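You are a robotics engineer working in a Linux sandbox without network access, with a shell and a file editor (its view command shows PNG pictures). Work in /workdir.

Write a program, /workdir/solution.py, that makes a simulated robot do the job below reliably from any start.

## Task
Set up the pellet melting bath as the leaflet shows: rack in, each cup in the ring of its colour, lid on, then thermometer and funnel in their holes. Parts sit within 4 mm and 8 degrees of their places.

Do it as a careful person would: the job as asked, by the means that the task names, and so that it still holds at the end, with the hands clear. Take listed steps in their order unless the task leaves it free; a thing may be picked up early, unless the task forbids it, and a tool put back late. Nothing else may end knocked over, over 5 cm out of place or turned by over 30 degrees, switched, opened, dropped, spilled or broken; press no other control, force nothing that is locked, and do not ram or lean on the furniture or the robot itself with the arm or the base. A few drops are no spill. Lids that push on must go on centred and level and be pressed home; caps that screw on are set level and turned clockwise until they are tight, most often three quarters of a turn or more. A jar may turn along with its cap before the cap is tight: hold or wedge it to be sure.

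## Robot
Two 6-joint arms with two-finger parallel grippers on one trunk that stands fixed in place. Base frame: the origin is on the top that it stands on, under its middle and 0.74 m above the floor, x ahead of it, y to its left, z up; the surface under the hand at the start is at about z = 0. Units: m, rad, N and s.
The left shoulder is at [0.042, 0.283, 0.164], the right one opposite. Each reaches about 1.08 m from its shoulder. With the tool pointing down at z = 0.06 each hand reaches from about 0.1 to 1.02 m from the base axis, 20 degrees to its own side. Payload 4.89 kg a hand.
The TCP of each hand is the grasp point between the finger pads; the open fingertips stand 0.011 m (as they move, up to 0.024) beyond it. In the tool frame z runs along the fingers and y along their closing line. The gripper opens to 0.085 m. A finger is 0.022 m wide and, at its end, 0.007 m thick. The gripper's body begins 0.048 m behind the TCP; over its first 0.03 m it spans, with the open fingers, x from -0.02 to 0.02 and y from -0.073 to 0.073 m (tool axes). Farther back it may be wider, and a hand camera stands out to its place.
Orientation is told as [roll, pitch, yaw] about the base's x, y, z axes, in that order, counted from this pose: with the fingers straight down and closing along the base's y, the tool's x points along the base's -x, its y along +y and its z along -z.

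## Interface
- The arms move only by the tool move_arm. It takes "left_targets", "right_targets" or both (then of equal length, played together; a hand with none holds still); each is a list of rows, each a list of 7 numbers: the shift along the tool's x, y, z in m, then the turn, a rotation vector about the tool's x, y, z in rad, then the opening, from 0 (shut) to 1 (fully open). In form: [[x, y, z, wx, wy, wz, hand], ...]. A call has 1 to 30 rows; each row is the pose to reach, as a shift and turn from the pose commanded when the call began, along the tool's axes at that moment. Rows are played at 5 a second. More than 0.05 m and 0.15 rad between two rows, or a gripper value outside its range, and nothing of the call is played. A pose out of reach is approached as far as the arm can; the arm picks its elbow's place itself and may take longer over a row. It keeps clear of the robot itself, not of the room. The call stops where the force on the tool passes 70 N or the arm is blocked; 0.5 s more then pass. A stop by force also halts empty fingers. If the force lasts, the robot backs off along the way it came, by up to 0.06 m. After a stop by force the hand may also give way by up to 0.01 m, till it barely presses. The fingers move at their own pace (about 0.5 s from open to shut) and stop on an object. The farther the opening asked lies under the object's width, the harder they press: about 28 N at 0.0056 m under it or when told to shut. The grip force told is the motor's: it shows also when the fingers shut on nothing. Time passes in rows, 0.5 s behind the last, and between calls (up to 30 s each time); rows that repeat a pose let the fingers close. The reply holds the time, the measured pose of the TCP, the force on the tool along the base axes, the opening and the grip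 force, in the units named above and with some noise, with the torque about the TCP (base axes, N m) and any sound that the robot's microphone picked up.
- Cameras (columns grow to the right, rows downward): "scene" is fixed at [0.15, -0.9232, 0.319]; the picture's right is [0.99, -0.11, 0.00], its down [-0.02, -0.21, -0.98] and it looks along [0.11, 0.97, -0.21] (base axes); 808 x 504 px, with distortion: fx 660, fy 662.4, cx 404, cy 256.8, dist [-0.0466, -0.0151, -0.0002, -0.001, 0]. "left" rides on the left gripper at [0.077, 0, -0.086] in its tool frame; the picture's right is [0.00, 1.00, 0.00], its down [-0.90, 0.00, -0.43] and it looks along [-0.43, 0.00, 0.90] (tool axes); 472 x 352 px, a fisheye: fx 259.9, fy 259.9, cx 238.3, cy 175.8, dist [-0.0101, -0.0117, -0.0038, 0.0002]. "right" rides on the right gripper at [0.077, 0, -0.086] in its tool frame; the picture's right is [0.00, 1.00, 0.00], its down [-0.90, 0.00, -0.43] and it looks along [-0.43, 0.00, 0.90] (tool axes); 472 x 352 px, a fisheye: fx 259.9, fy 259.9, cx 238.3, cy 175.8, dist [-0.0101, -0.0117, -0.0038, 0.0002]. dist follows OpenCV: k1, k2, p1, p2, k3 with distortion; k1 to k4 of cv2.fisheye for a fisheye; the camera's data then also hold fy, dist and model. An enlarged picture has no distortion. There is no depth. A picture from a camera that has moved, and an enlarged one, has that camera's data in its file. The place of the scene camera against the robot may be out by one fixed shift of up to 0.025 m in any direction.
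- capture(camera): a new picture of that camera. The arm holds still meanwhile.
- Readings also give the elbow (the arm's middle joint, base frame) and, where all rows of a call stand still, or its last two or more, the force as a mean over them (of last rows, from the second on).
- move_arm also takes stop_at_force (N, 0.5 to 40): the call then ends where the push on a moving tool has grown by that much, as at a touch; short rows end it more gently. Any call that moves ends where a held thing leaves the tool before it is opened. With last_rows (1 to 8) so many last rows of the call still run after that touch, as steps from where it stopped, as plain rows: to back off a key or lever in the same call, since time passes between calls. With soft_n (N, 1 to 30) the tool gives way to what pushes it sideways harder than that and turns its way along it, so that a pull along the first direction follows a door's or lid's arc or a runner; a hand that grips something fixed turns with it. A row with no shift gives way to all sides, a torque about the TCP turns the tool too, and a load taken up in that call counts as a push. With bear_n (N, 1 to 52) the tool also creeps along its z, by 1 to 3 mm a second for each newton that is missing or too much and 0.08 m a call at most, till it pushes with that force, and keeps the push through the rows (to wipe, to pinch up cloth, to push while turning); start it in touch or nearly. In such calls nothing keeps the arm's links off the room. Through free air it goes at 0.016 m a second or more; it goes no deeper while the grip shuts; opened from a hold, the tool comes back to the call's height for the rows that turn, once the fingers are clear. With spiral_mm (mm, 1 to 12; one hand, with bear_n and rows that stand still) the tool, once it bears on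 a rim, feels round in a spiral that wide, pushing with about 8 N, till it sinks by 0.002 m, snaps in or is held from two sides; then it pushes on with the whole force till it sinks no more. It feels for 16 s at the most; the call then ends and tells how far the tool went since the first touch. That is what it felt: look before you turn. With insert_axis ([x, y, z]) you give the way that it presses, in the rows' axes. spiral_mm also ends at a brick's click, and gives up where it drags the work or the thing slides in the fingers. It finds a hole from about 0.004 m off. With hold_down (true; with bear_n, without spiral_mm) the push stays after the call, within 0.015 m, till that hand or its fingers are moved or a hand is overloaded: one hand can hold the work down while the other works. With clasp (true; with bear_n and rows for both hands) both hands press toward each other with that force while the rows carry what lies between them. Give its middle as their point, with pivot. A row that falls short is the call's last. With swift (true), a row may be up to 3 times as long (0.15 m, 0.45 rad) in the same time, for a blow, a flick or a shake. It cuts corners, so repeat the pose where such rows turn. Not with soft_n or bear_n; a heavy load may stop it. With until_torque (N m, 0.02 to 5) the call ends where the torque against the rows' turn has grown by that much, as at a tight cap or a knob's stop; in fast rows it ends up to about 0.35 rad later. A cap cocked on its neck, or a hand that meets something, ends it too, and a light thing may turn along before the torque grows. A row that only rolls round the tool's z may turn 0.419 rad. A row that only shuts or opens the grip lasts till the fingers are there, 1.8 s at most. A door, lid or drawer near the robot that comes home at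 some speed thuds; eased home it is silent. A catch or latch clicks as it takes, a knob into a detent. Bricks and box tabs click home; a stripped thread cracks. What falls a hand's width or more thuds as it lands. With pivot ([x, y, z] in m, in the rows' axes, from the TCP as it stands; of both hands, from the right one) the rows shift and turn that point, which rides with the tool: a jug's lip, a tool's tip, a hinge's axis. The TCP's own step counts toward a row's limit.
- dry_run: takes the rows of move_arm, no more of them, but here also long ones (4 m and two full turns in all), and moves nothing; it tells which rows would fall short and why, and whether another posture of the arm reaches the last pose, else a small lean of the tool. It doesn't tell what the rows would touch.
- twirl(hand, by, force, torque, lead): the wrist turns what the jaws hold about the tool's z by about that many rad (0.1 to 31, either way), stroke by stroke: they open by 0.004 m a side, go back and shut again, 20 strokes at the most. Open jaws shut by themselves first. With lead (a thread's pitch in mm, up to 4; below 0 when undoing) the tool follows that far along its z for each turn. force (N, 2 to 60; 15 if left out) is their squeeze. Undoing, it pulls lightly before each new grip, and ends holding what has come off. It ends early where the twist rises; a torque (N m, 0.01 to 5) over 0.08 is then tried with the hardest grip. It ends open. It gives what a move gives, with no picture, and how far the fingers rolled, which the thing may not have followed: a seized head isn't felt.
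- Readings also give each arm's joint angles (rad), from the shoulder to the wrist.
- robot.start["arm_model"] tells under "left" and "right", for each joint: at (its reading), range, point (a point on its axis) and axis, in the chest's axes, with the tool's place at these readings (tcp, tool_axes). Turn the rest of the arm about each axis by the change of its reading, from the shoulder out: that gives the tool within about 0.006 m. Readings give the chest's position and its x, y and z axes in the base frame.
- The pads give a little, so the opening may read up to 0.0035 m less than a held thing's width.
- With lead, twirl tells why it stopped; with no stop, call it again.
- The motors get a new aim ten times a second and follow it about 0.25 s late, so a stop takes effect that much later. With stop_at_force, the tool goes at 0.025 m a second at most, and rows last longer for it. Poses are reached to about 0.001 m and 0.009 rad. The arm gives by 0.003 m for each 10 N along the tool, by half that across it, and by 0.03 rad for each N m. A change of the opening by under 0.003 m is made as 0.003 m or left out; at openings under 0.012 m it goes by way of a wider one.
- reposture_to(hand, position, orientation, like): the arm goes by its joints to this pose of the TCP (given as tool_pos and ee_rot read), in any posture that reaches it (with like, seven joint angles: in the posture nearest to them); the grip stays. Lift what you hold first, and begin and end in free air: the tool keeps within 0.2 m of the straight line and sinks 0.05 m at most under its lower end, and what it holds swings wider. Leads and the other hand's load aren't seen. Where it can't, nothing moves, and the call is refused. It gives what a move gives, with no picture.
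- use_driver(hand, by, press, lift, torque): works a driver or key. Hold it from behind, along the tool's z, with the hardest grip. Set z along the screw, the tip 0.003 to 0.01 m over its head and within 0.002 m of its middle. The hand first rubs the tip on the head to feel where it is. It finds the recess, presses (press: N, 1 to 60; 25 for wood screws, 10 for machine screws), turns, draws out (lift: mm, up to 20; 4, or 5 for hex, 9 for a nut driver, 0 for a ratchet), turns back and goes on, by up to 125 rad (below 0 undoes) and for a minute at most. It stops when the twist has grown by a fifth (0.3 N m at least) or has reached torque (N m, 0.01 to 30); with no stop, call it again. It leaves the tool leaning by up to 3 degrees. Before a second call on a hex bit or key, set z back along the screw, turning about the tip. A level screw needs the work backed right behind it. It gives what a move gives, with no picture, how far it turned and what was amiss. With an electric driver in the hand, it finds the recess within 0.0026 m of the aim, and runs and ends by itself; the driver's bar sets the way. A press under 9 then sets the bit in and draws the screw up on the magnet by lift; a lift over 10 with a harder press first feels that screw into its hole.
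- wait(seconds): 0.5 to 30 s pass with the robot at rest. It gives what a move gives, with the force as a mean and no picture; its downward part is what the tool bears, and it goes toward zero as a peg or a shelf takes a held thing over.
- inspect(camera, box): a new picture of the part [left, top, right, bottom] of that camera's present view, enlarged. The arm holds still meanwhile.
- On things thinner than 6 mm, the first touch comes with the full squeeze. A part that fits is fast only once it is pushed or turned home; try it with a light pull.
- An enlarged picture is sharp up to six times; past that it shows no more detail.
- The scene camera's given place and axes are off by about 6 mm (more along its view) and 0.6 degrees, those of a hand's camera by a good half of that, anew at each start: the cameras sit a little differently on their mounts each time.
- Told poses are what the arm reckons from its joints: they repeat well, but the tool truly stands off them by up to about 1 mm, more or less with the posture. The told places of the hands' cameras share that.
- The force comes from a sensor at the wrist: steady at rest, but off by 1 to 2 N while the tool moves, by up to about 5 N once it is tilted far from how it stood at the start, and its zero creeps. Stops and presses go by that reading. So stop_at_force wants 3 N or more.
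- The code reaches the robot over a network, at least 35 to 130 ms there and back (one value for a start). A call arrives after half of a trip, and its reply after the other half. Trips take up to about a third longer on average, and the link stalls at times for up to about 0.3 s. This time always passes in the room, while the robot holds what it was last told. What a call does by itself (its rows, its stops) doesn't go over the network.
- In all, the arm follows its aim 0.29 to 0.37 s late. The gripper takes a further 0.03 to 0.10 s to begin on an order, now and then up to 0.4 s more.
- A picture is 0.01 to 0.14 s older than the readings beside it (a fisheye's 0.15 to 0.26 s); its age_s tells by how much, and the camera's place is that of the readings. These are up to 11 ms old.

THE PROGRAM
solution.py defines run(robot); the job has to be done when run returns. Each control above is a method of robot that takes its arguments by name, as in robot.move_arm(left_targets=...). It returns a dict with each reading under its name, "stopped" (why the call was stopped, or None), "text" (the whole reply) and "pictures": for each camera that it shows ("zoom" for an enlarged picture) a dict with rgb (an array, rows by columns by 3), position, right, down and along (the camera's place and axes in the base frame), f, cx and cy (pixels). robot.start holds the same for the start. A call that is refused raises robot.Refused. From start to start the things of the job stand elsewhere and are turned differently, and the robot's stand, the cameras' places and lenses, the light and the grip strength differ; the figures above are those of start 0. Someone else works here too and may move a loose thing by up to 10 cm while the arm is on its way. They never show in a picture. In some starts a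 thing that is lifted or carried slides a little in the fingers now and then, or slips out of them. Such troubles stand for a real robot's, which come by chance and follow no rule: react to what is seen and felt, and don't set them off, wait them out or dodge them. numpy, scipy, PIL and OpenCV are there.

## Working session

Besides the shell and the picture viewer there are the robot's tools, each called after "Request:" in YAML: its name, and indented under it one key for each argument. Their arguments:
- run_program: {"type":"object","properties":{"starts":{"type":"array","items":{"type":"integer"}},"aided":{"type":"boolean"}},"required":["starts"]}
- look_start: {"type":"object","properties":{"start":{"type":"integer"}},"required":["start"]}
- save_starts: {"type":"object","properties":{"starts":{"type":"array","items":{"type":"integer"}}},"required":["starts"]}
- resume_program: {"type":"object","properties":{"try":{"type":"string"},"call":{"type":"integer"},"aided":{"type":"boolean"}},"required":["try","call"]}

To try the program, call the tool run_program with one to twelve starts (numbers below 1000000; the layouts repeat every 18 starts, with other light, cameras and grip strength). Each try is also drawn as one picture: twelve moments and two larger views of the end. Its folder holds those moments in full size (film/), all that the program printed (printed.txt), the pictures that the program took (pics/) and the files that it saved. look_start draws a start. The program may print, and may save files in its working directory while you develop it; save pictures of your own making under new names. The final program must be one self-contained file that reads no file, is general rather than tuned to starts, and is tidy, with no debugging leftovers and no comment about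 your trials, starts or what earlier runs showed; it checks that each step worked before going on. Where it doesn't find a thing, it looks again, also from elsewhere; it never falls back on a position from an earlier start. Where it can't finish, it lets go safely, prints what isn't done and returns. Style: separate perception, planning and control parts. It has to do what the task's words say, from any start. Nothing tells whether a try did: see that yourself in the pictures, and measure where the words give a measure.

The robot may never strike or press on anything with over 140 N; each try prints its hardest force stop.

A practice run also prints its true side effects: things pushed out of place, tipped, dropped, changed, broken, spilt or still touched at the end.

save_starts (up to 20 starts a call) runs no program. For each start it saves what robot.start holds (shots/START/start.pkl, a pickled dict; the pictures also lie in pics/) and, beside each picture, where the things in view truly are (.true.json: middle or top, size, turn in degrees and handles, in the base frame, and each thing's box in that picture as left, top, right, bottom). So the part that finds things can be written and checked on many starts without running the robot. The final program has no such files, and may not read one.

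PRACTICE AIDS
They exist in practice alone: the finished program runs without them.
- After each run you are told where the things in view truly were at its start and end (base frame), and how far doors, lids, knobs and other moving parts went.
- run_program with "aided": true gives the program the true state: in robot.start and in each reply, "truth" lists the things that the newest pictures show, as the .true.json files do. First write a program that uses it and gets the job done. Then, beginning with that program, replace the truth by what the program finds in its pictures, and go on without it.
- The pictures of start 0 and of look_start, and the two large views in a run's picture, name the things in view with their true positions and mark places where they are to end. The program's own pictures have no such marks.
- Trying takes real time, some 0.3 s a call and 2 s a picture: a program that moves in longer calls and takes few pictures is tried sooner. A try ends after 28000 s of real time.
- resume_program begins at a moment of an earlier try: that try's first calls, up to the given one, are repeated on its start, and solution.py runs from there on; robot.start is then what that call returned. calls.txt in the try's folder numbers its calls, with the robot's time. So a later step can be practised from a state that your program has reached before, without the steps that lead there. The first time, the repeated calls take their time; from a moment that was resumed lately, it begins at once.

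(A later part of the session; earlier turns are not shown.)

View /workdir/dev/m.png

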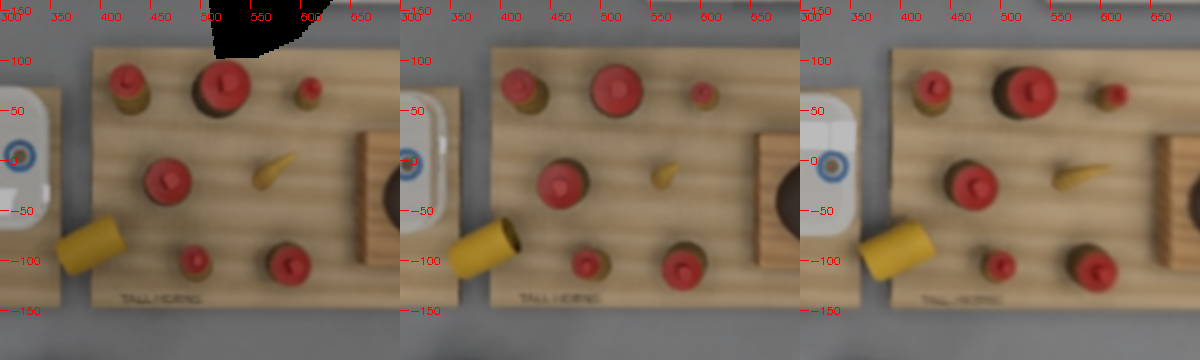

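```bash
cd /workdir && wc -l src/*.py && cat src/00_head.py src/10_outline.py src/12_things.py src/13_seats.py
```

```text
   120 src/00_head.py
   114 src/10_outline.py
   168 src/12_things.py
    29 src/13_seats.py
   132 src/14_robot.py
   306 src/20_view.py
   167 src/22_search.py
   203 src/24_scene.py
   330 src/30_plan.py
   107 src/40_control.py
   428 src/50_job.py
  2104 total
"""Set up the pellet melting bath: rack, four cups, lid, thermometer, funnel.

The file has five parts:
  models      the shapes of the things and of the robot
  perception  finds things in the hand cameras' pictures by fitting their outlines
  planning    chooses grasps, viewpoints and paths that keep clear of everything
  control     moves the arms and carries out picks and placements
  job         the order of the steps, with a check after each of them

Poses are 4 x 4 matrices in the base frame; lengths are in metres.
"""
import re
from collections import namedtuple
from contextlib import suppress
from functools import cache
from itertools import chain, combinations, product

import cv2
import numpy as np
from scipy import ndimage
from scipy.spatial.transform import Rotation

MM = 0.001
DEG = np.pi / 180
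UP = np.array([0.0, 0.0, 1.0])
HANDS = ("left", "right")


def other_hand(hand):
    return HANDS[1 - HANDS.index(hand)]


def unit(v):
    v = np.asarray(v, float)
    return v / np.maximum(np.linalg.norm(v, axis=-1, keepdims=True), 1e-12)


def turn(vector):
    return Rotation.from_rotvec(vector).as_matrix()


def turn_vector(matrix):
    return Rotation.from_matrix(matrix).as_rotvec()


def pose_of(position=(0, 0, 0), axes=np.eye(3)):
    pose = np.eye(4)
    pose[:3, :3], pose[:3, 3] = axes, position
    return pose


def level_pose(position, yaw=0.0):
    return pose_of(position, turn(yaw * UP))


def inverse(pose):
    return pose_of(-pose[:3, :3].T @ pose[:3, 3], pose[:3, :3].T)


def apply(pose, points):
    return np.asarray(points, float) @ pose[:3, :3].T + pose[:3, 3]


def shifted(pose, shift):
    return pose_of(pose[:3, 3] + shift, pose[:3, :3])


def turned(pose, vector, about):
    """The pose after a turn about a point."""
    rotation = turn(vector)
    return pose_of(about + rotation @ (pose[:3, 3] - about), rotation @ pose[:3, :3])


def blend(a, b, share):
    """The pose at a share of the way from a to b."""
    rotation = turn(share * turn_vector(a[:3, :3].T @ b[:3, :3]))
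    return pose_of(a[:3, 3] + share * (b - a)[:3, 3], a[:3, :3] @ rotation)


def swing(a, b):
    """Rotation vector of the shortest turn from direction a to direction b."""
    axis = np.cross(a, b)
    if np.linalg.norm(axis) < 1e-9:
        axis = np.cross(a, (0.6, 0.64, 0.48))
    return unit(axis) * angle_between(a, b)


def angle_between(a, b):
    return float(np.arctan2(np.linalg.norm(np.cross(a, b)), np.dot(a, b)))


def heading(angle):
    return np.array([np.cos(angle), np.sin(angle), 0.0])


def yaw_of(pose):
    return float(np.arctan2(pose[1, 0], pose[0, 0]))


def tilt_of(pose):
    return angle_between(pose[:3, 2], UP)


def wrap(angle):
    return (angle + np.pi) % (2 * np.pi) - np.pi


def grid_of(*axes):
    return np.stack(np.meshgrid(*axes, indexing="ij"), -1)


def span(limit, step):
    """From -limit to limit millimetres, in metres."""
    return np.arange(-limit, limit + step / 2, step) * MM


def tool_axes(roll, pitch, yaw):
    """The tool's axes for an orientation as the robot tells it."""
    return Rotation.from_euler("xyz", (roll, pitch, yaw)).as_matrix() @ np.diag([-1.0, 1.0, -1.0])


# ======================================================================================
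# Models
# ======================================================================================

# Hue (degrees), saturation and brightness (the table has 1) of each paint, each as the
# four corners of a trapezoid.
ANY = (-999, -998, 998, 999)
PAINTS = {
    "green": ((48, 56, 85, 100), (0.22, 0.42, 2, 3), (0.10, 0.2, 9, 10)),
    "red": ((-25, -15, 6, 12), (0.25, 0.48, 2, 3), (0.15, 0.3, 9, 10)),
    "orange": ((0, 7, 20, 25), (0.35, 0.58, 2, 3), (0.35, 0.65, 9, 10)),
    "blue": ((190, 200, 225, 240), (0.30, 0.55, 2, 3), (0.08, 0.2, 9, 10)),
    "yellow": ((30, 36, 50, 57), (0.50, 0.70, 2, 3), (0.20, 0.4, 9, 10)),
    "brown": ((2, 11, 27, 34), (0.22, 0.42, 2, 3), (0.08, 0.16, 0.8, 1.15)),
    "wood": ((18, 25, 42, 50), (0.15, 0.28, 0.7, 0.85), (0.30, 0.55, 9, 10)),
    "black": (ANY, (-2, -1, 0.3, 0.55), (-2, -1, 0.42, 0.7)),
    "white": (ANY, (-2, -1, 0.17, 0.32), (0.75, 1.25, 9, 10)),
    "pale": (ANY, (-2, -1, 0.33, 0.5), (0.45, 0.75, 9, 10)),
    "steel": (ANY, ANY, ANY),
    "plain": (ANY, ANY, ANY),
}
PAINT_INDEX = {name: i for i, name in enumerate(PAINTS)}
# How much it speaks against an edge that its paint goes on beyond it; greys are found all over the room.
EXCLUSIVE = np.array([{"black": 0.4, "white": 0.5, "pale": 0.1, "steel": 0.2, "plain": 0.2}.get(name, 0.8)
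                      for name in PAINTS])

# Points on edges, each with the edge's direction, its outer side and the paint inside it.
Outline = namedtuple("Outline", "points along outward paint")


def outline_of(points, along, outward, paint):
    points = np.asarray(points, float)
    return Outline(points, np.broadcast_to(along, points.shape), np.broadcast_to(outward, points.shape),
                   np.full(len(points), PAINT_INDEX[paint]))


def joined(*outlines):
    return Outline(*(np.concatenate(field) for field in zip(*outlines)))


def subset(outline, keep):
    return Outline(*(field[keep] for field in outline))


def circle(centre, radius, paint, count=32, hole=False):
    angles = (np.arange(count) + 0.5) * 2 * np.pi / count
    radial = np.stack([np.cos(angles), np.sin(angles), 0 * angles], 1)
    return outline_of(centre + radius * radial, np.cross(UP, radial), -radial if hole else radial, paint)


def line(a, b, outward, paint, step):
    a, b = np.array(a, float), np.array(b, float)
    count = max(2, round(np.linalg.norm(b - a) / step))
    shares = (np.arange(count)[:, None] + 0.5) / count
    return outline_of(a + shares * (b - a), unit(b - a), outward, paint)


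def rounded_box(centre, half_x, half_y, corner, paint, step=8 * MM):
    pieces = []
    arc = circle((0, 0, 0), corner, paint, 16)
    x, y = half_x - corner, half_y - corner
    pieces.append(arc._replace(points=arc.points + np.sign(arc.points) * (x, y, 0)))
    for s in (-1, 1):
        pieces.append(line((-x, s * half_y, 0), (x, s * half_y, 0), (0, s, 0), paint, step))
        pieces.append(line((s * half_x, -y, 0), (s * half_x, y, 0), (s, 0, 0), paint, step))
    whole = joined(*pieces)
    return whole._replace(points=whole.points + centre)


class Lathe:
    """A solid of revolution about z, given as (radius, height, paint) from the bottom up.

    The paint is that of the face above the corner; None leaves that face's edges out.
    """

    def __init__(self, *profile):
        self.corners = np.array([p[:2] for p in profile], float) * MM
        self.paints = [p[2] for p in profile]
        steps = np.diff(self.corners, axis=0)
        self.normals = unit(np.stack([steps[:, 1], -steps[:, 0]], 1))

    def silhouette(self, eye):
        """The outline of the solid as seen from eye."""
        pieces = []
        reach, side = max(np.hypot(*eye[:2]), 1e-9), np.arctan2(eye[1], eye[0])
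        for i, (n_r, n_z) in enumerate(self.normals):
            (r0, z0), (r1, z1), paint = self.corners[i], self.corners[i + 1], self.paints[i]
            if paint is None:
                continue
            cosine = (r0 - n_z * (eye[2] - z0) / n_r) / reach if abs(n_r) > 0.1 else 2
            if abs(cosine) < 0.97 and abs(z1 - z0) > 2 * MM:
                for s in (-1, 1):
                    out = heading(side + s * np.arccos(cosine))
                    pieces.append(line(r0 * out + z0 * UP, r1 * out + z1 * UP, n_r * out + n_z * UP,
                                       paint, 2.5 * MM))
            m_r, m_z = self.normals[i - 1]
            if i > 0 and m_r * n_z - m_z * n_r > 0:
                ring = circle((0, 0, z0), r0, paint, int(np.clip(r0 / 0.4 / MM, 16, 48)))
                ahead, above = ring.outward @ eye - r0, eye[2] - z0
                lower_shows, upper_shows = m_r * ahead + m_z * above > 0, n_r * ahead + n_z * above > 0
                ring = ring._replace(outward=ring.outward * (m_r + n_r) + UP * (m_z + n_z),
                                     paint=np.where(lower_shows, PAINT_INDEX[self.paints[i - 1] or paint], ring.paint))
                pieces.append(subset(ring, lower_shows != upper_shows))
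        whole = joined(*pieces)
        return subset(whole, ~self.blocks(whole.points + 0.7 * MM * unit(whole.outward), eye))

    def blocks(self, points, eye, start=-0.1):
        """Which of the sight lines through the points pass through the solid."""
        spans = np.arange(start, 0.1, 2.5 * MM)[:, None, None]
        samples = points + spans * unit(eye - points)
        radii = np.interp(samples[..., 2], self.corners[:, 1], self.corners[:, 0], 0, 0)
        return (np.hypot(samples[..., 0], samples[..., 1]) < radii).any(0)


# An upright prism with rounded corners, hollow if it has a wall.
Solid = namedtuple("Solid", "pose half corner wall")


def block(centre, half, corner=0, wall=0, axes=np.eye(3)):
    """A solid from measures in millimetres."""
    return Solid(pose_of(np.multiply(centre, MM), axes), np.multiply(half, MM), corner * MM, wall * MM)


def rod(radius, bottom, top, x=0, y=0):
    return block((x, y, (bottom + top) / 2), (radius, radius, (top - bottom) / 2), radius)


def placed(solids, pose):
    return [solid._replace(pose=pose @ solid.pose) for solid in solids]


class Obstacles:
    """Solids, stacked so that many points can be measured against them at once."""

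    def __init__(self, solids):
        self.poses, self.halves, self.corners, self.walls = (np.array(field, float) for field in zip(*solids))

    def distances(self, points, among=slice(None)):
        """Signed distances of the points, one row for each solid."""
        poses, corner, wall = self.poses[among], self.corners[among, None], self.walls[among, None]
        local = np.abs((points - poses[:, None, :3, 3]) @ poses[:, :3, :3]) - self.halves[among, None]
        x, y, z = local[..., 0] + corner, local[..., 1] + corner, local[..., 2]
        side = np.hypot(np.maximum(x, 0), np.maximum(y, 0)) + np.minimum(np.maximum(x, y), 0) - corner
        side = np.where(wall > 0, np.abs(side + wall / 2) - wall / 2, side)
        return np.hypot(np.maximum(side, 0), np.maximum(z, 0)) + np.minimum(np.maximum(side, z), 0)

    def clearances(self, points, limit=0.05):
        """How far each point is from the nearest solid, up to a limit."""
        points = np.atleast_2d(points)
        centre = (points.min(0) + points.max(0)) / 2
        near = self.distances(centre)[:, 0] < np.linalg.norm(points - centre, axis=1).max() + limit
        return self.distances(points, near).min(0, initial=limit)

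    def hide(self, points, eye):
        """Which of the points are hidden from the eye."""
        hidden = np.zeros(len(points), bool)
        centre = points.mean(0)
        shares = np.linspace(0, 1, 20)[:, None]
        spreads = np.linalg.norm(points - centre, axis=1).max() * (1 - shares[:, 0]) + 15 * MM
        near = (self.distances(centre + shares * (eye - centre)) < spreads).any(1)
        if not near.any():
            return hidden
        lengths, gone = np.linalg.norm(eye - points, axis=1), np.full(len(points), 3 * MM)
        for least in np.linspace(1.5, 5, 24) * MM:
            going = ~hidden & (gone < lengths)
            if going.any():
                along = points[going] + (gone / lengths)[going, None] * (eye - points[going])
                gaps = self.distances(along, near).min(0, initial=1.0)
                hidden[going] = gaps < -0.3 * MM
                gone[going] += np.maximum(gaps, least)
        return hidden


def skin_of(solids):
    """Points on the surfaces of solids."""
    points = []
    for solid in solids:
        x, y, z = solid.half
        rim = (circle((0, 0, 0), x, "plain", 16) if solid.corner >= max(x, y)
               else rounded_box((0, 0, 0), x, y, solid.corner, "plain", 20 * MM)).points
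        points += [apply(solid.pose, rim + height * UP) for height in np.linspace(-z, z, 2 + int(z / 8 / MM))]
    return np.vstack(points)


class Model:
    """A thing's shape in its own frame: z up from its foot, x along its length.

    mark is the patch of paint that it is looked for by: paint, height of its middle, radius.
    A round thing is the same at every turn about z; a filled one shows pellets at its top.
    """

    def __init__(self, solids, edges=(), lathe=None, mark=None, round_=False, filled=False):
        self.solids, self.edges, self.lathe, self.round, self.filled = solids, edges, lathe, round_, filled
        self.body, self.skin = Obstacles(solids), skin_of(solids)
        self.paint, height, radius = mark or ("plain", 0, 0)
        self.mark, self.mark_radius = height * MM * UP, radius * MM

    def outline(self, eye):
        """Its edges as seen from eye. The fixed ones lie on faces that look up; faint ones need a steep view."""
        facing = [edge for edge in self.edges if not self.round
                  or unit(eye - edge.points[0])[2] > (0.3 if edge.paint[0] == PAINT_INDEX["plain"] else 0.03)]
        return joined(*facing, *([self.lathe.silhouette(eye)] if self.lathe else []))


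def at(x=0, y=0, z=0):
    return np.array([x, y, z]) * MM


TABLE = block((500, 0, -50), (900, 1500, 50))
BOARD_TOP = 9 * MM
BOARD = Model(
    [block((0, -36, -4.5), (360, 110, 4.5)), block((-252.5, -108, 35), (66.5, 16, 35), 5)],
    [rounded_box(at(0, -36), 360 * MM, 110 * MM, 1 * MM, "wood", 20 * MM),
     rounded_box(at(-252.5, -108, 70), 66.4 * MM, 16 * MM, 5 * MM, "plain")])
# In the board's frame: the wall behind it, and another kit with its leaflet beyond its right end.
WALL = block((0, 430, 500), (1500, 50, 520))
NEIGHBOURS = [block((700, 0, 20), (300, 170, 35)), block((720, 250, 130), (300, 140, 140))]

BATH = Model(
    [block((0, 0, 24), (98, 64, 24), 26, 4), block((0, 0, 3.5), (98, 64, 3.5), 26)],
    [rounded_box(at(z=48), 93.9 * MM, 59.9 * MM, 22.2 * MM, "green"),
     rounded_box(at(z=48), 97.85 * MM, 63.85 * MM, 26.2 * MM, "white")],
    mark=("green", 30, 55))

LEAFLET = Model(
    [block((0, -19, 132), (210, 153, 3), axes=turn((60.3 * DEG, 0, 0))), block((0, 60, 100), (210, 38, 100))],
    [line(at(-210, -96, 1), at(210, -96, 1), (0, -1, -1), "white", 8 * MM)]
    + [line(at(s * 210, -96, 1), at(s * 210, 55, 265), (s, 0, 0), "white", 12 * MM) for s in (-1, 1)])

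# The thermometer's end is at -x, the funnel's at +x, as the leaflet shows them from left to right.
RINGS = {"yellow": at(-36, 27), "black": at(36, 27), "white": at(-36, -27), "brown": at(36, -27)}
RING_PAINTS = {"yellow": "wood", "black": "plain", "white": "plain", "brown": "plain"}
RACK_PLATE = 29.5 * MM
RACK = Model(
    [block((0, 0, 28), (91, 57, 1.5), 19), rod(7, 29, 68)]
    + [rod(3, 0, 27, x, y) for x, y in product((-78, 78), (-44, 44))],
    [circle(RINGS[colour] + RACK_PLATE * UP, 25.65 * MM, paint, 28) for colour, paint in RING_PAINTS.items()]
    + [circle(at(-76, 0, 29.5), 5.75 * MM, "plain", 14), circle(at(76, 0, 29.5), 9.25 * MM, "plain", 18),
       rounded_box(at(z=29.5), 91 * MM, 56.9 * MM, 19.2 * MM, "plain", 12 * MM)],
    Lathe((0, 29.5, None), (7, 29.5, "red"), (7, 66.5, "red"), (5.5, 68, "red"), (0, 68, None)),
    mark=("red", 54, 9))

LID_TOP = 43.5 * MM
HOLES = {"thermometer": at(-76, 0, 43.5), "funnel": at(76, 0, 43.5)}
LID = Model(
    [block((0, 0, 26), (98, 64, 17.5), 26), block((0, 0, 5), (103, 69, 5), 31), rod(11, 43, 65)],
    [circle(HOLES["thermometer"], 11.2 * MM, "orange"), circle(HOLES["thermometer"], 5.3 * MM, "orange", 16, True),
     circle(HOLES["funnel"], 14.8 * MM, "blue"), circle(HOLES["funnel"], 8.9 * MM, "blue", 16, True),
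     rounded_box(at(z=43.5), 97 * MM, 63 * MM, 25.4 * MM, "white", 12 * MM)],
    Lathe((0, 43.5, None), (11, 43.5, "green"), (11, 64, "green"), (10, 65, "green"), (0, 65, None)),
    mark=("green", 58, 12))

STEM_WIDTH = 4.25 * MM
THERMOMETER = Model(
    [rod(2.2, 0, 66), rod(8, 66, 86), rod(19, 86, 97)],
    [circle(at(z=97), 17.3 * MM, "white", 40), circle(at(z=97.5), 1.8 * MM, "plain", 10)],
    lathe=Lathe((0, 0, None), (1.1, 0.6, "plain"), (2.1, 2.4, "plain"), (2.1, 4.3, "steel"), (2.1, 66, "orange"),
                (8, 66, "orange"), (8, 86, "orange"), (17, 86, "orange"), (19, 88, "orange"),
                (19, 95.5, "orange"), (17.5, 97, "white"), (0, 97, None)),
    mark=("orange", 87, 15), round_=True)

FUNNEL = Model(
    [rod(6, 0, 58), rod(14, 58, 66), rod(21, 66, 75), rod(25, 75, 94)],
    [circle(at(z=94), 23.6 * MM, "plain", 28, hole=True)],
    lathe=Lathe((0, 0, "blue"), (5.2, 0, "blue"), (6.1, 3.5, "blue"), (6.1, 58, "blue"), (12, 58, "blue"),
                (12, 61, "blue"), (25, 80, "blue"), (25, 94, "blue"), (0, 94, None)),
    mark=("blue", 83, 23), round_=True)


def cup_model(colour):
    paint = "pale" if colour == "white" else colour
    return Model([rod(19, 0, 60)], [circle(at(z=60), 17.6 * MM, "plain", 20, hole=True)],
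                 lathe=Lathe((0, 0, paint), (16, 0, paint), (19, 4.5, paint), (19, 60, paint), (0, 60, None)),
                 mark=(colour, 32, 22), round_=True, filled=True)


CUPS = {f"{colour} cup": colour for colour in RINGS}
MODELS = {"bath": BATH, "board": BOARD, "leaflet": LEAFLET, "rack": RACK, "lid": LID,
          "thermometer": THERMOMETER, "funnel": FUNNEL, **{name: cup_model(c) for name, c in CUPS.items()}}
PARTS = ["rack", *CUPS, "lid", "thermometer", "funnel"]


# Where each part belongs: what carries it, and its pose there.
BATH_FLOOR = 7 * MM
LID_FOOT = 41.5 * MM
SEATS = {"rack": ("bath", pose_of(BATH_FLOOR * UP)),
         **{name: ("rack", pose_of(RINGS[colour])) for name, colour in CUPS.items()},
         "lid": ("bath", pose_of(LID_FOOT * UP)),
         "thermometer": ("lid", pose_of(HOLES["thermometer"] - 66 * MM * UP)),
         "funnel": ("lid", pose_of(HOLES["funnel"] - 58 * MM * UP))}
# How far above its seat a part is when it begins to enter it.
ENTRIES = {"rack": 41 * MM, "lid": 9 * MM, "thermometer": 66 * MM, "funnel": 58 * MM,
           **{name: 31 * MM for name in CUPS}}
# The holes of the holder on the board.
STORES = {"thermometer": pose_of(at(-300, -108, 4)), "funnel": pose_of(at(-205, -108, 12))}
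# The tilt at which a round part lies on its side.
LYING = {"thermometer": 79.3 * DEG, "funnel": 76.2 * DEG, **{name: 90 * DEG for name in CUPS}}

# A place to grip a part, in millimetres: how high on its axis, how wide it is there, how far the
# fingertips may reach past it; and how much worse it is than the best one.
Grip = namedtuple("Grip", "height width past cost")
GRIPS = {"rack": [Grip(55, 14, 13, 0)], "lid": [Grip(56, 22, 8, 0)],
         "thermometer": [Grip(91.5, 38, 9, 0), Grip(91.5, 38, 5, 0.3), Grip(73, 16, 7, 0.4), Grip(73, 16, 3.5, 0.7),
                         Grip(52, 5, 5, 0.8), Grip(52, 5, 2.5, 1.1), Grip(38, 5, 2.5, 1.2), Grip(24, 5, 2.5, 1.4)],
         "funnel": [Grip(87, 50, 11, 0), Grip(42, 12, 7, 0.6), Grip(42, 12, 3.5, 0.9), Grip(22, 12, 3.5, 1.2)],
         **{name: [Grip(48, 38, 10, 0), Grip(30, 38, 9, 0.5), Grip(57, 38, 4, 1), Grip(10, 38, 4, 1.1)]
            for name in CUPS}}
# Grips with the pads on faces that look along the axis, to get a lying part out of a corner.
END_GRIPS = {"thermometer": [Grip(91.5, 11, -10, 1.5)],
             **{name: [Grip(30, 60, 9, 1.2), Grip(30, 60, -4, 1.8)] for name in CUPS}}
```

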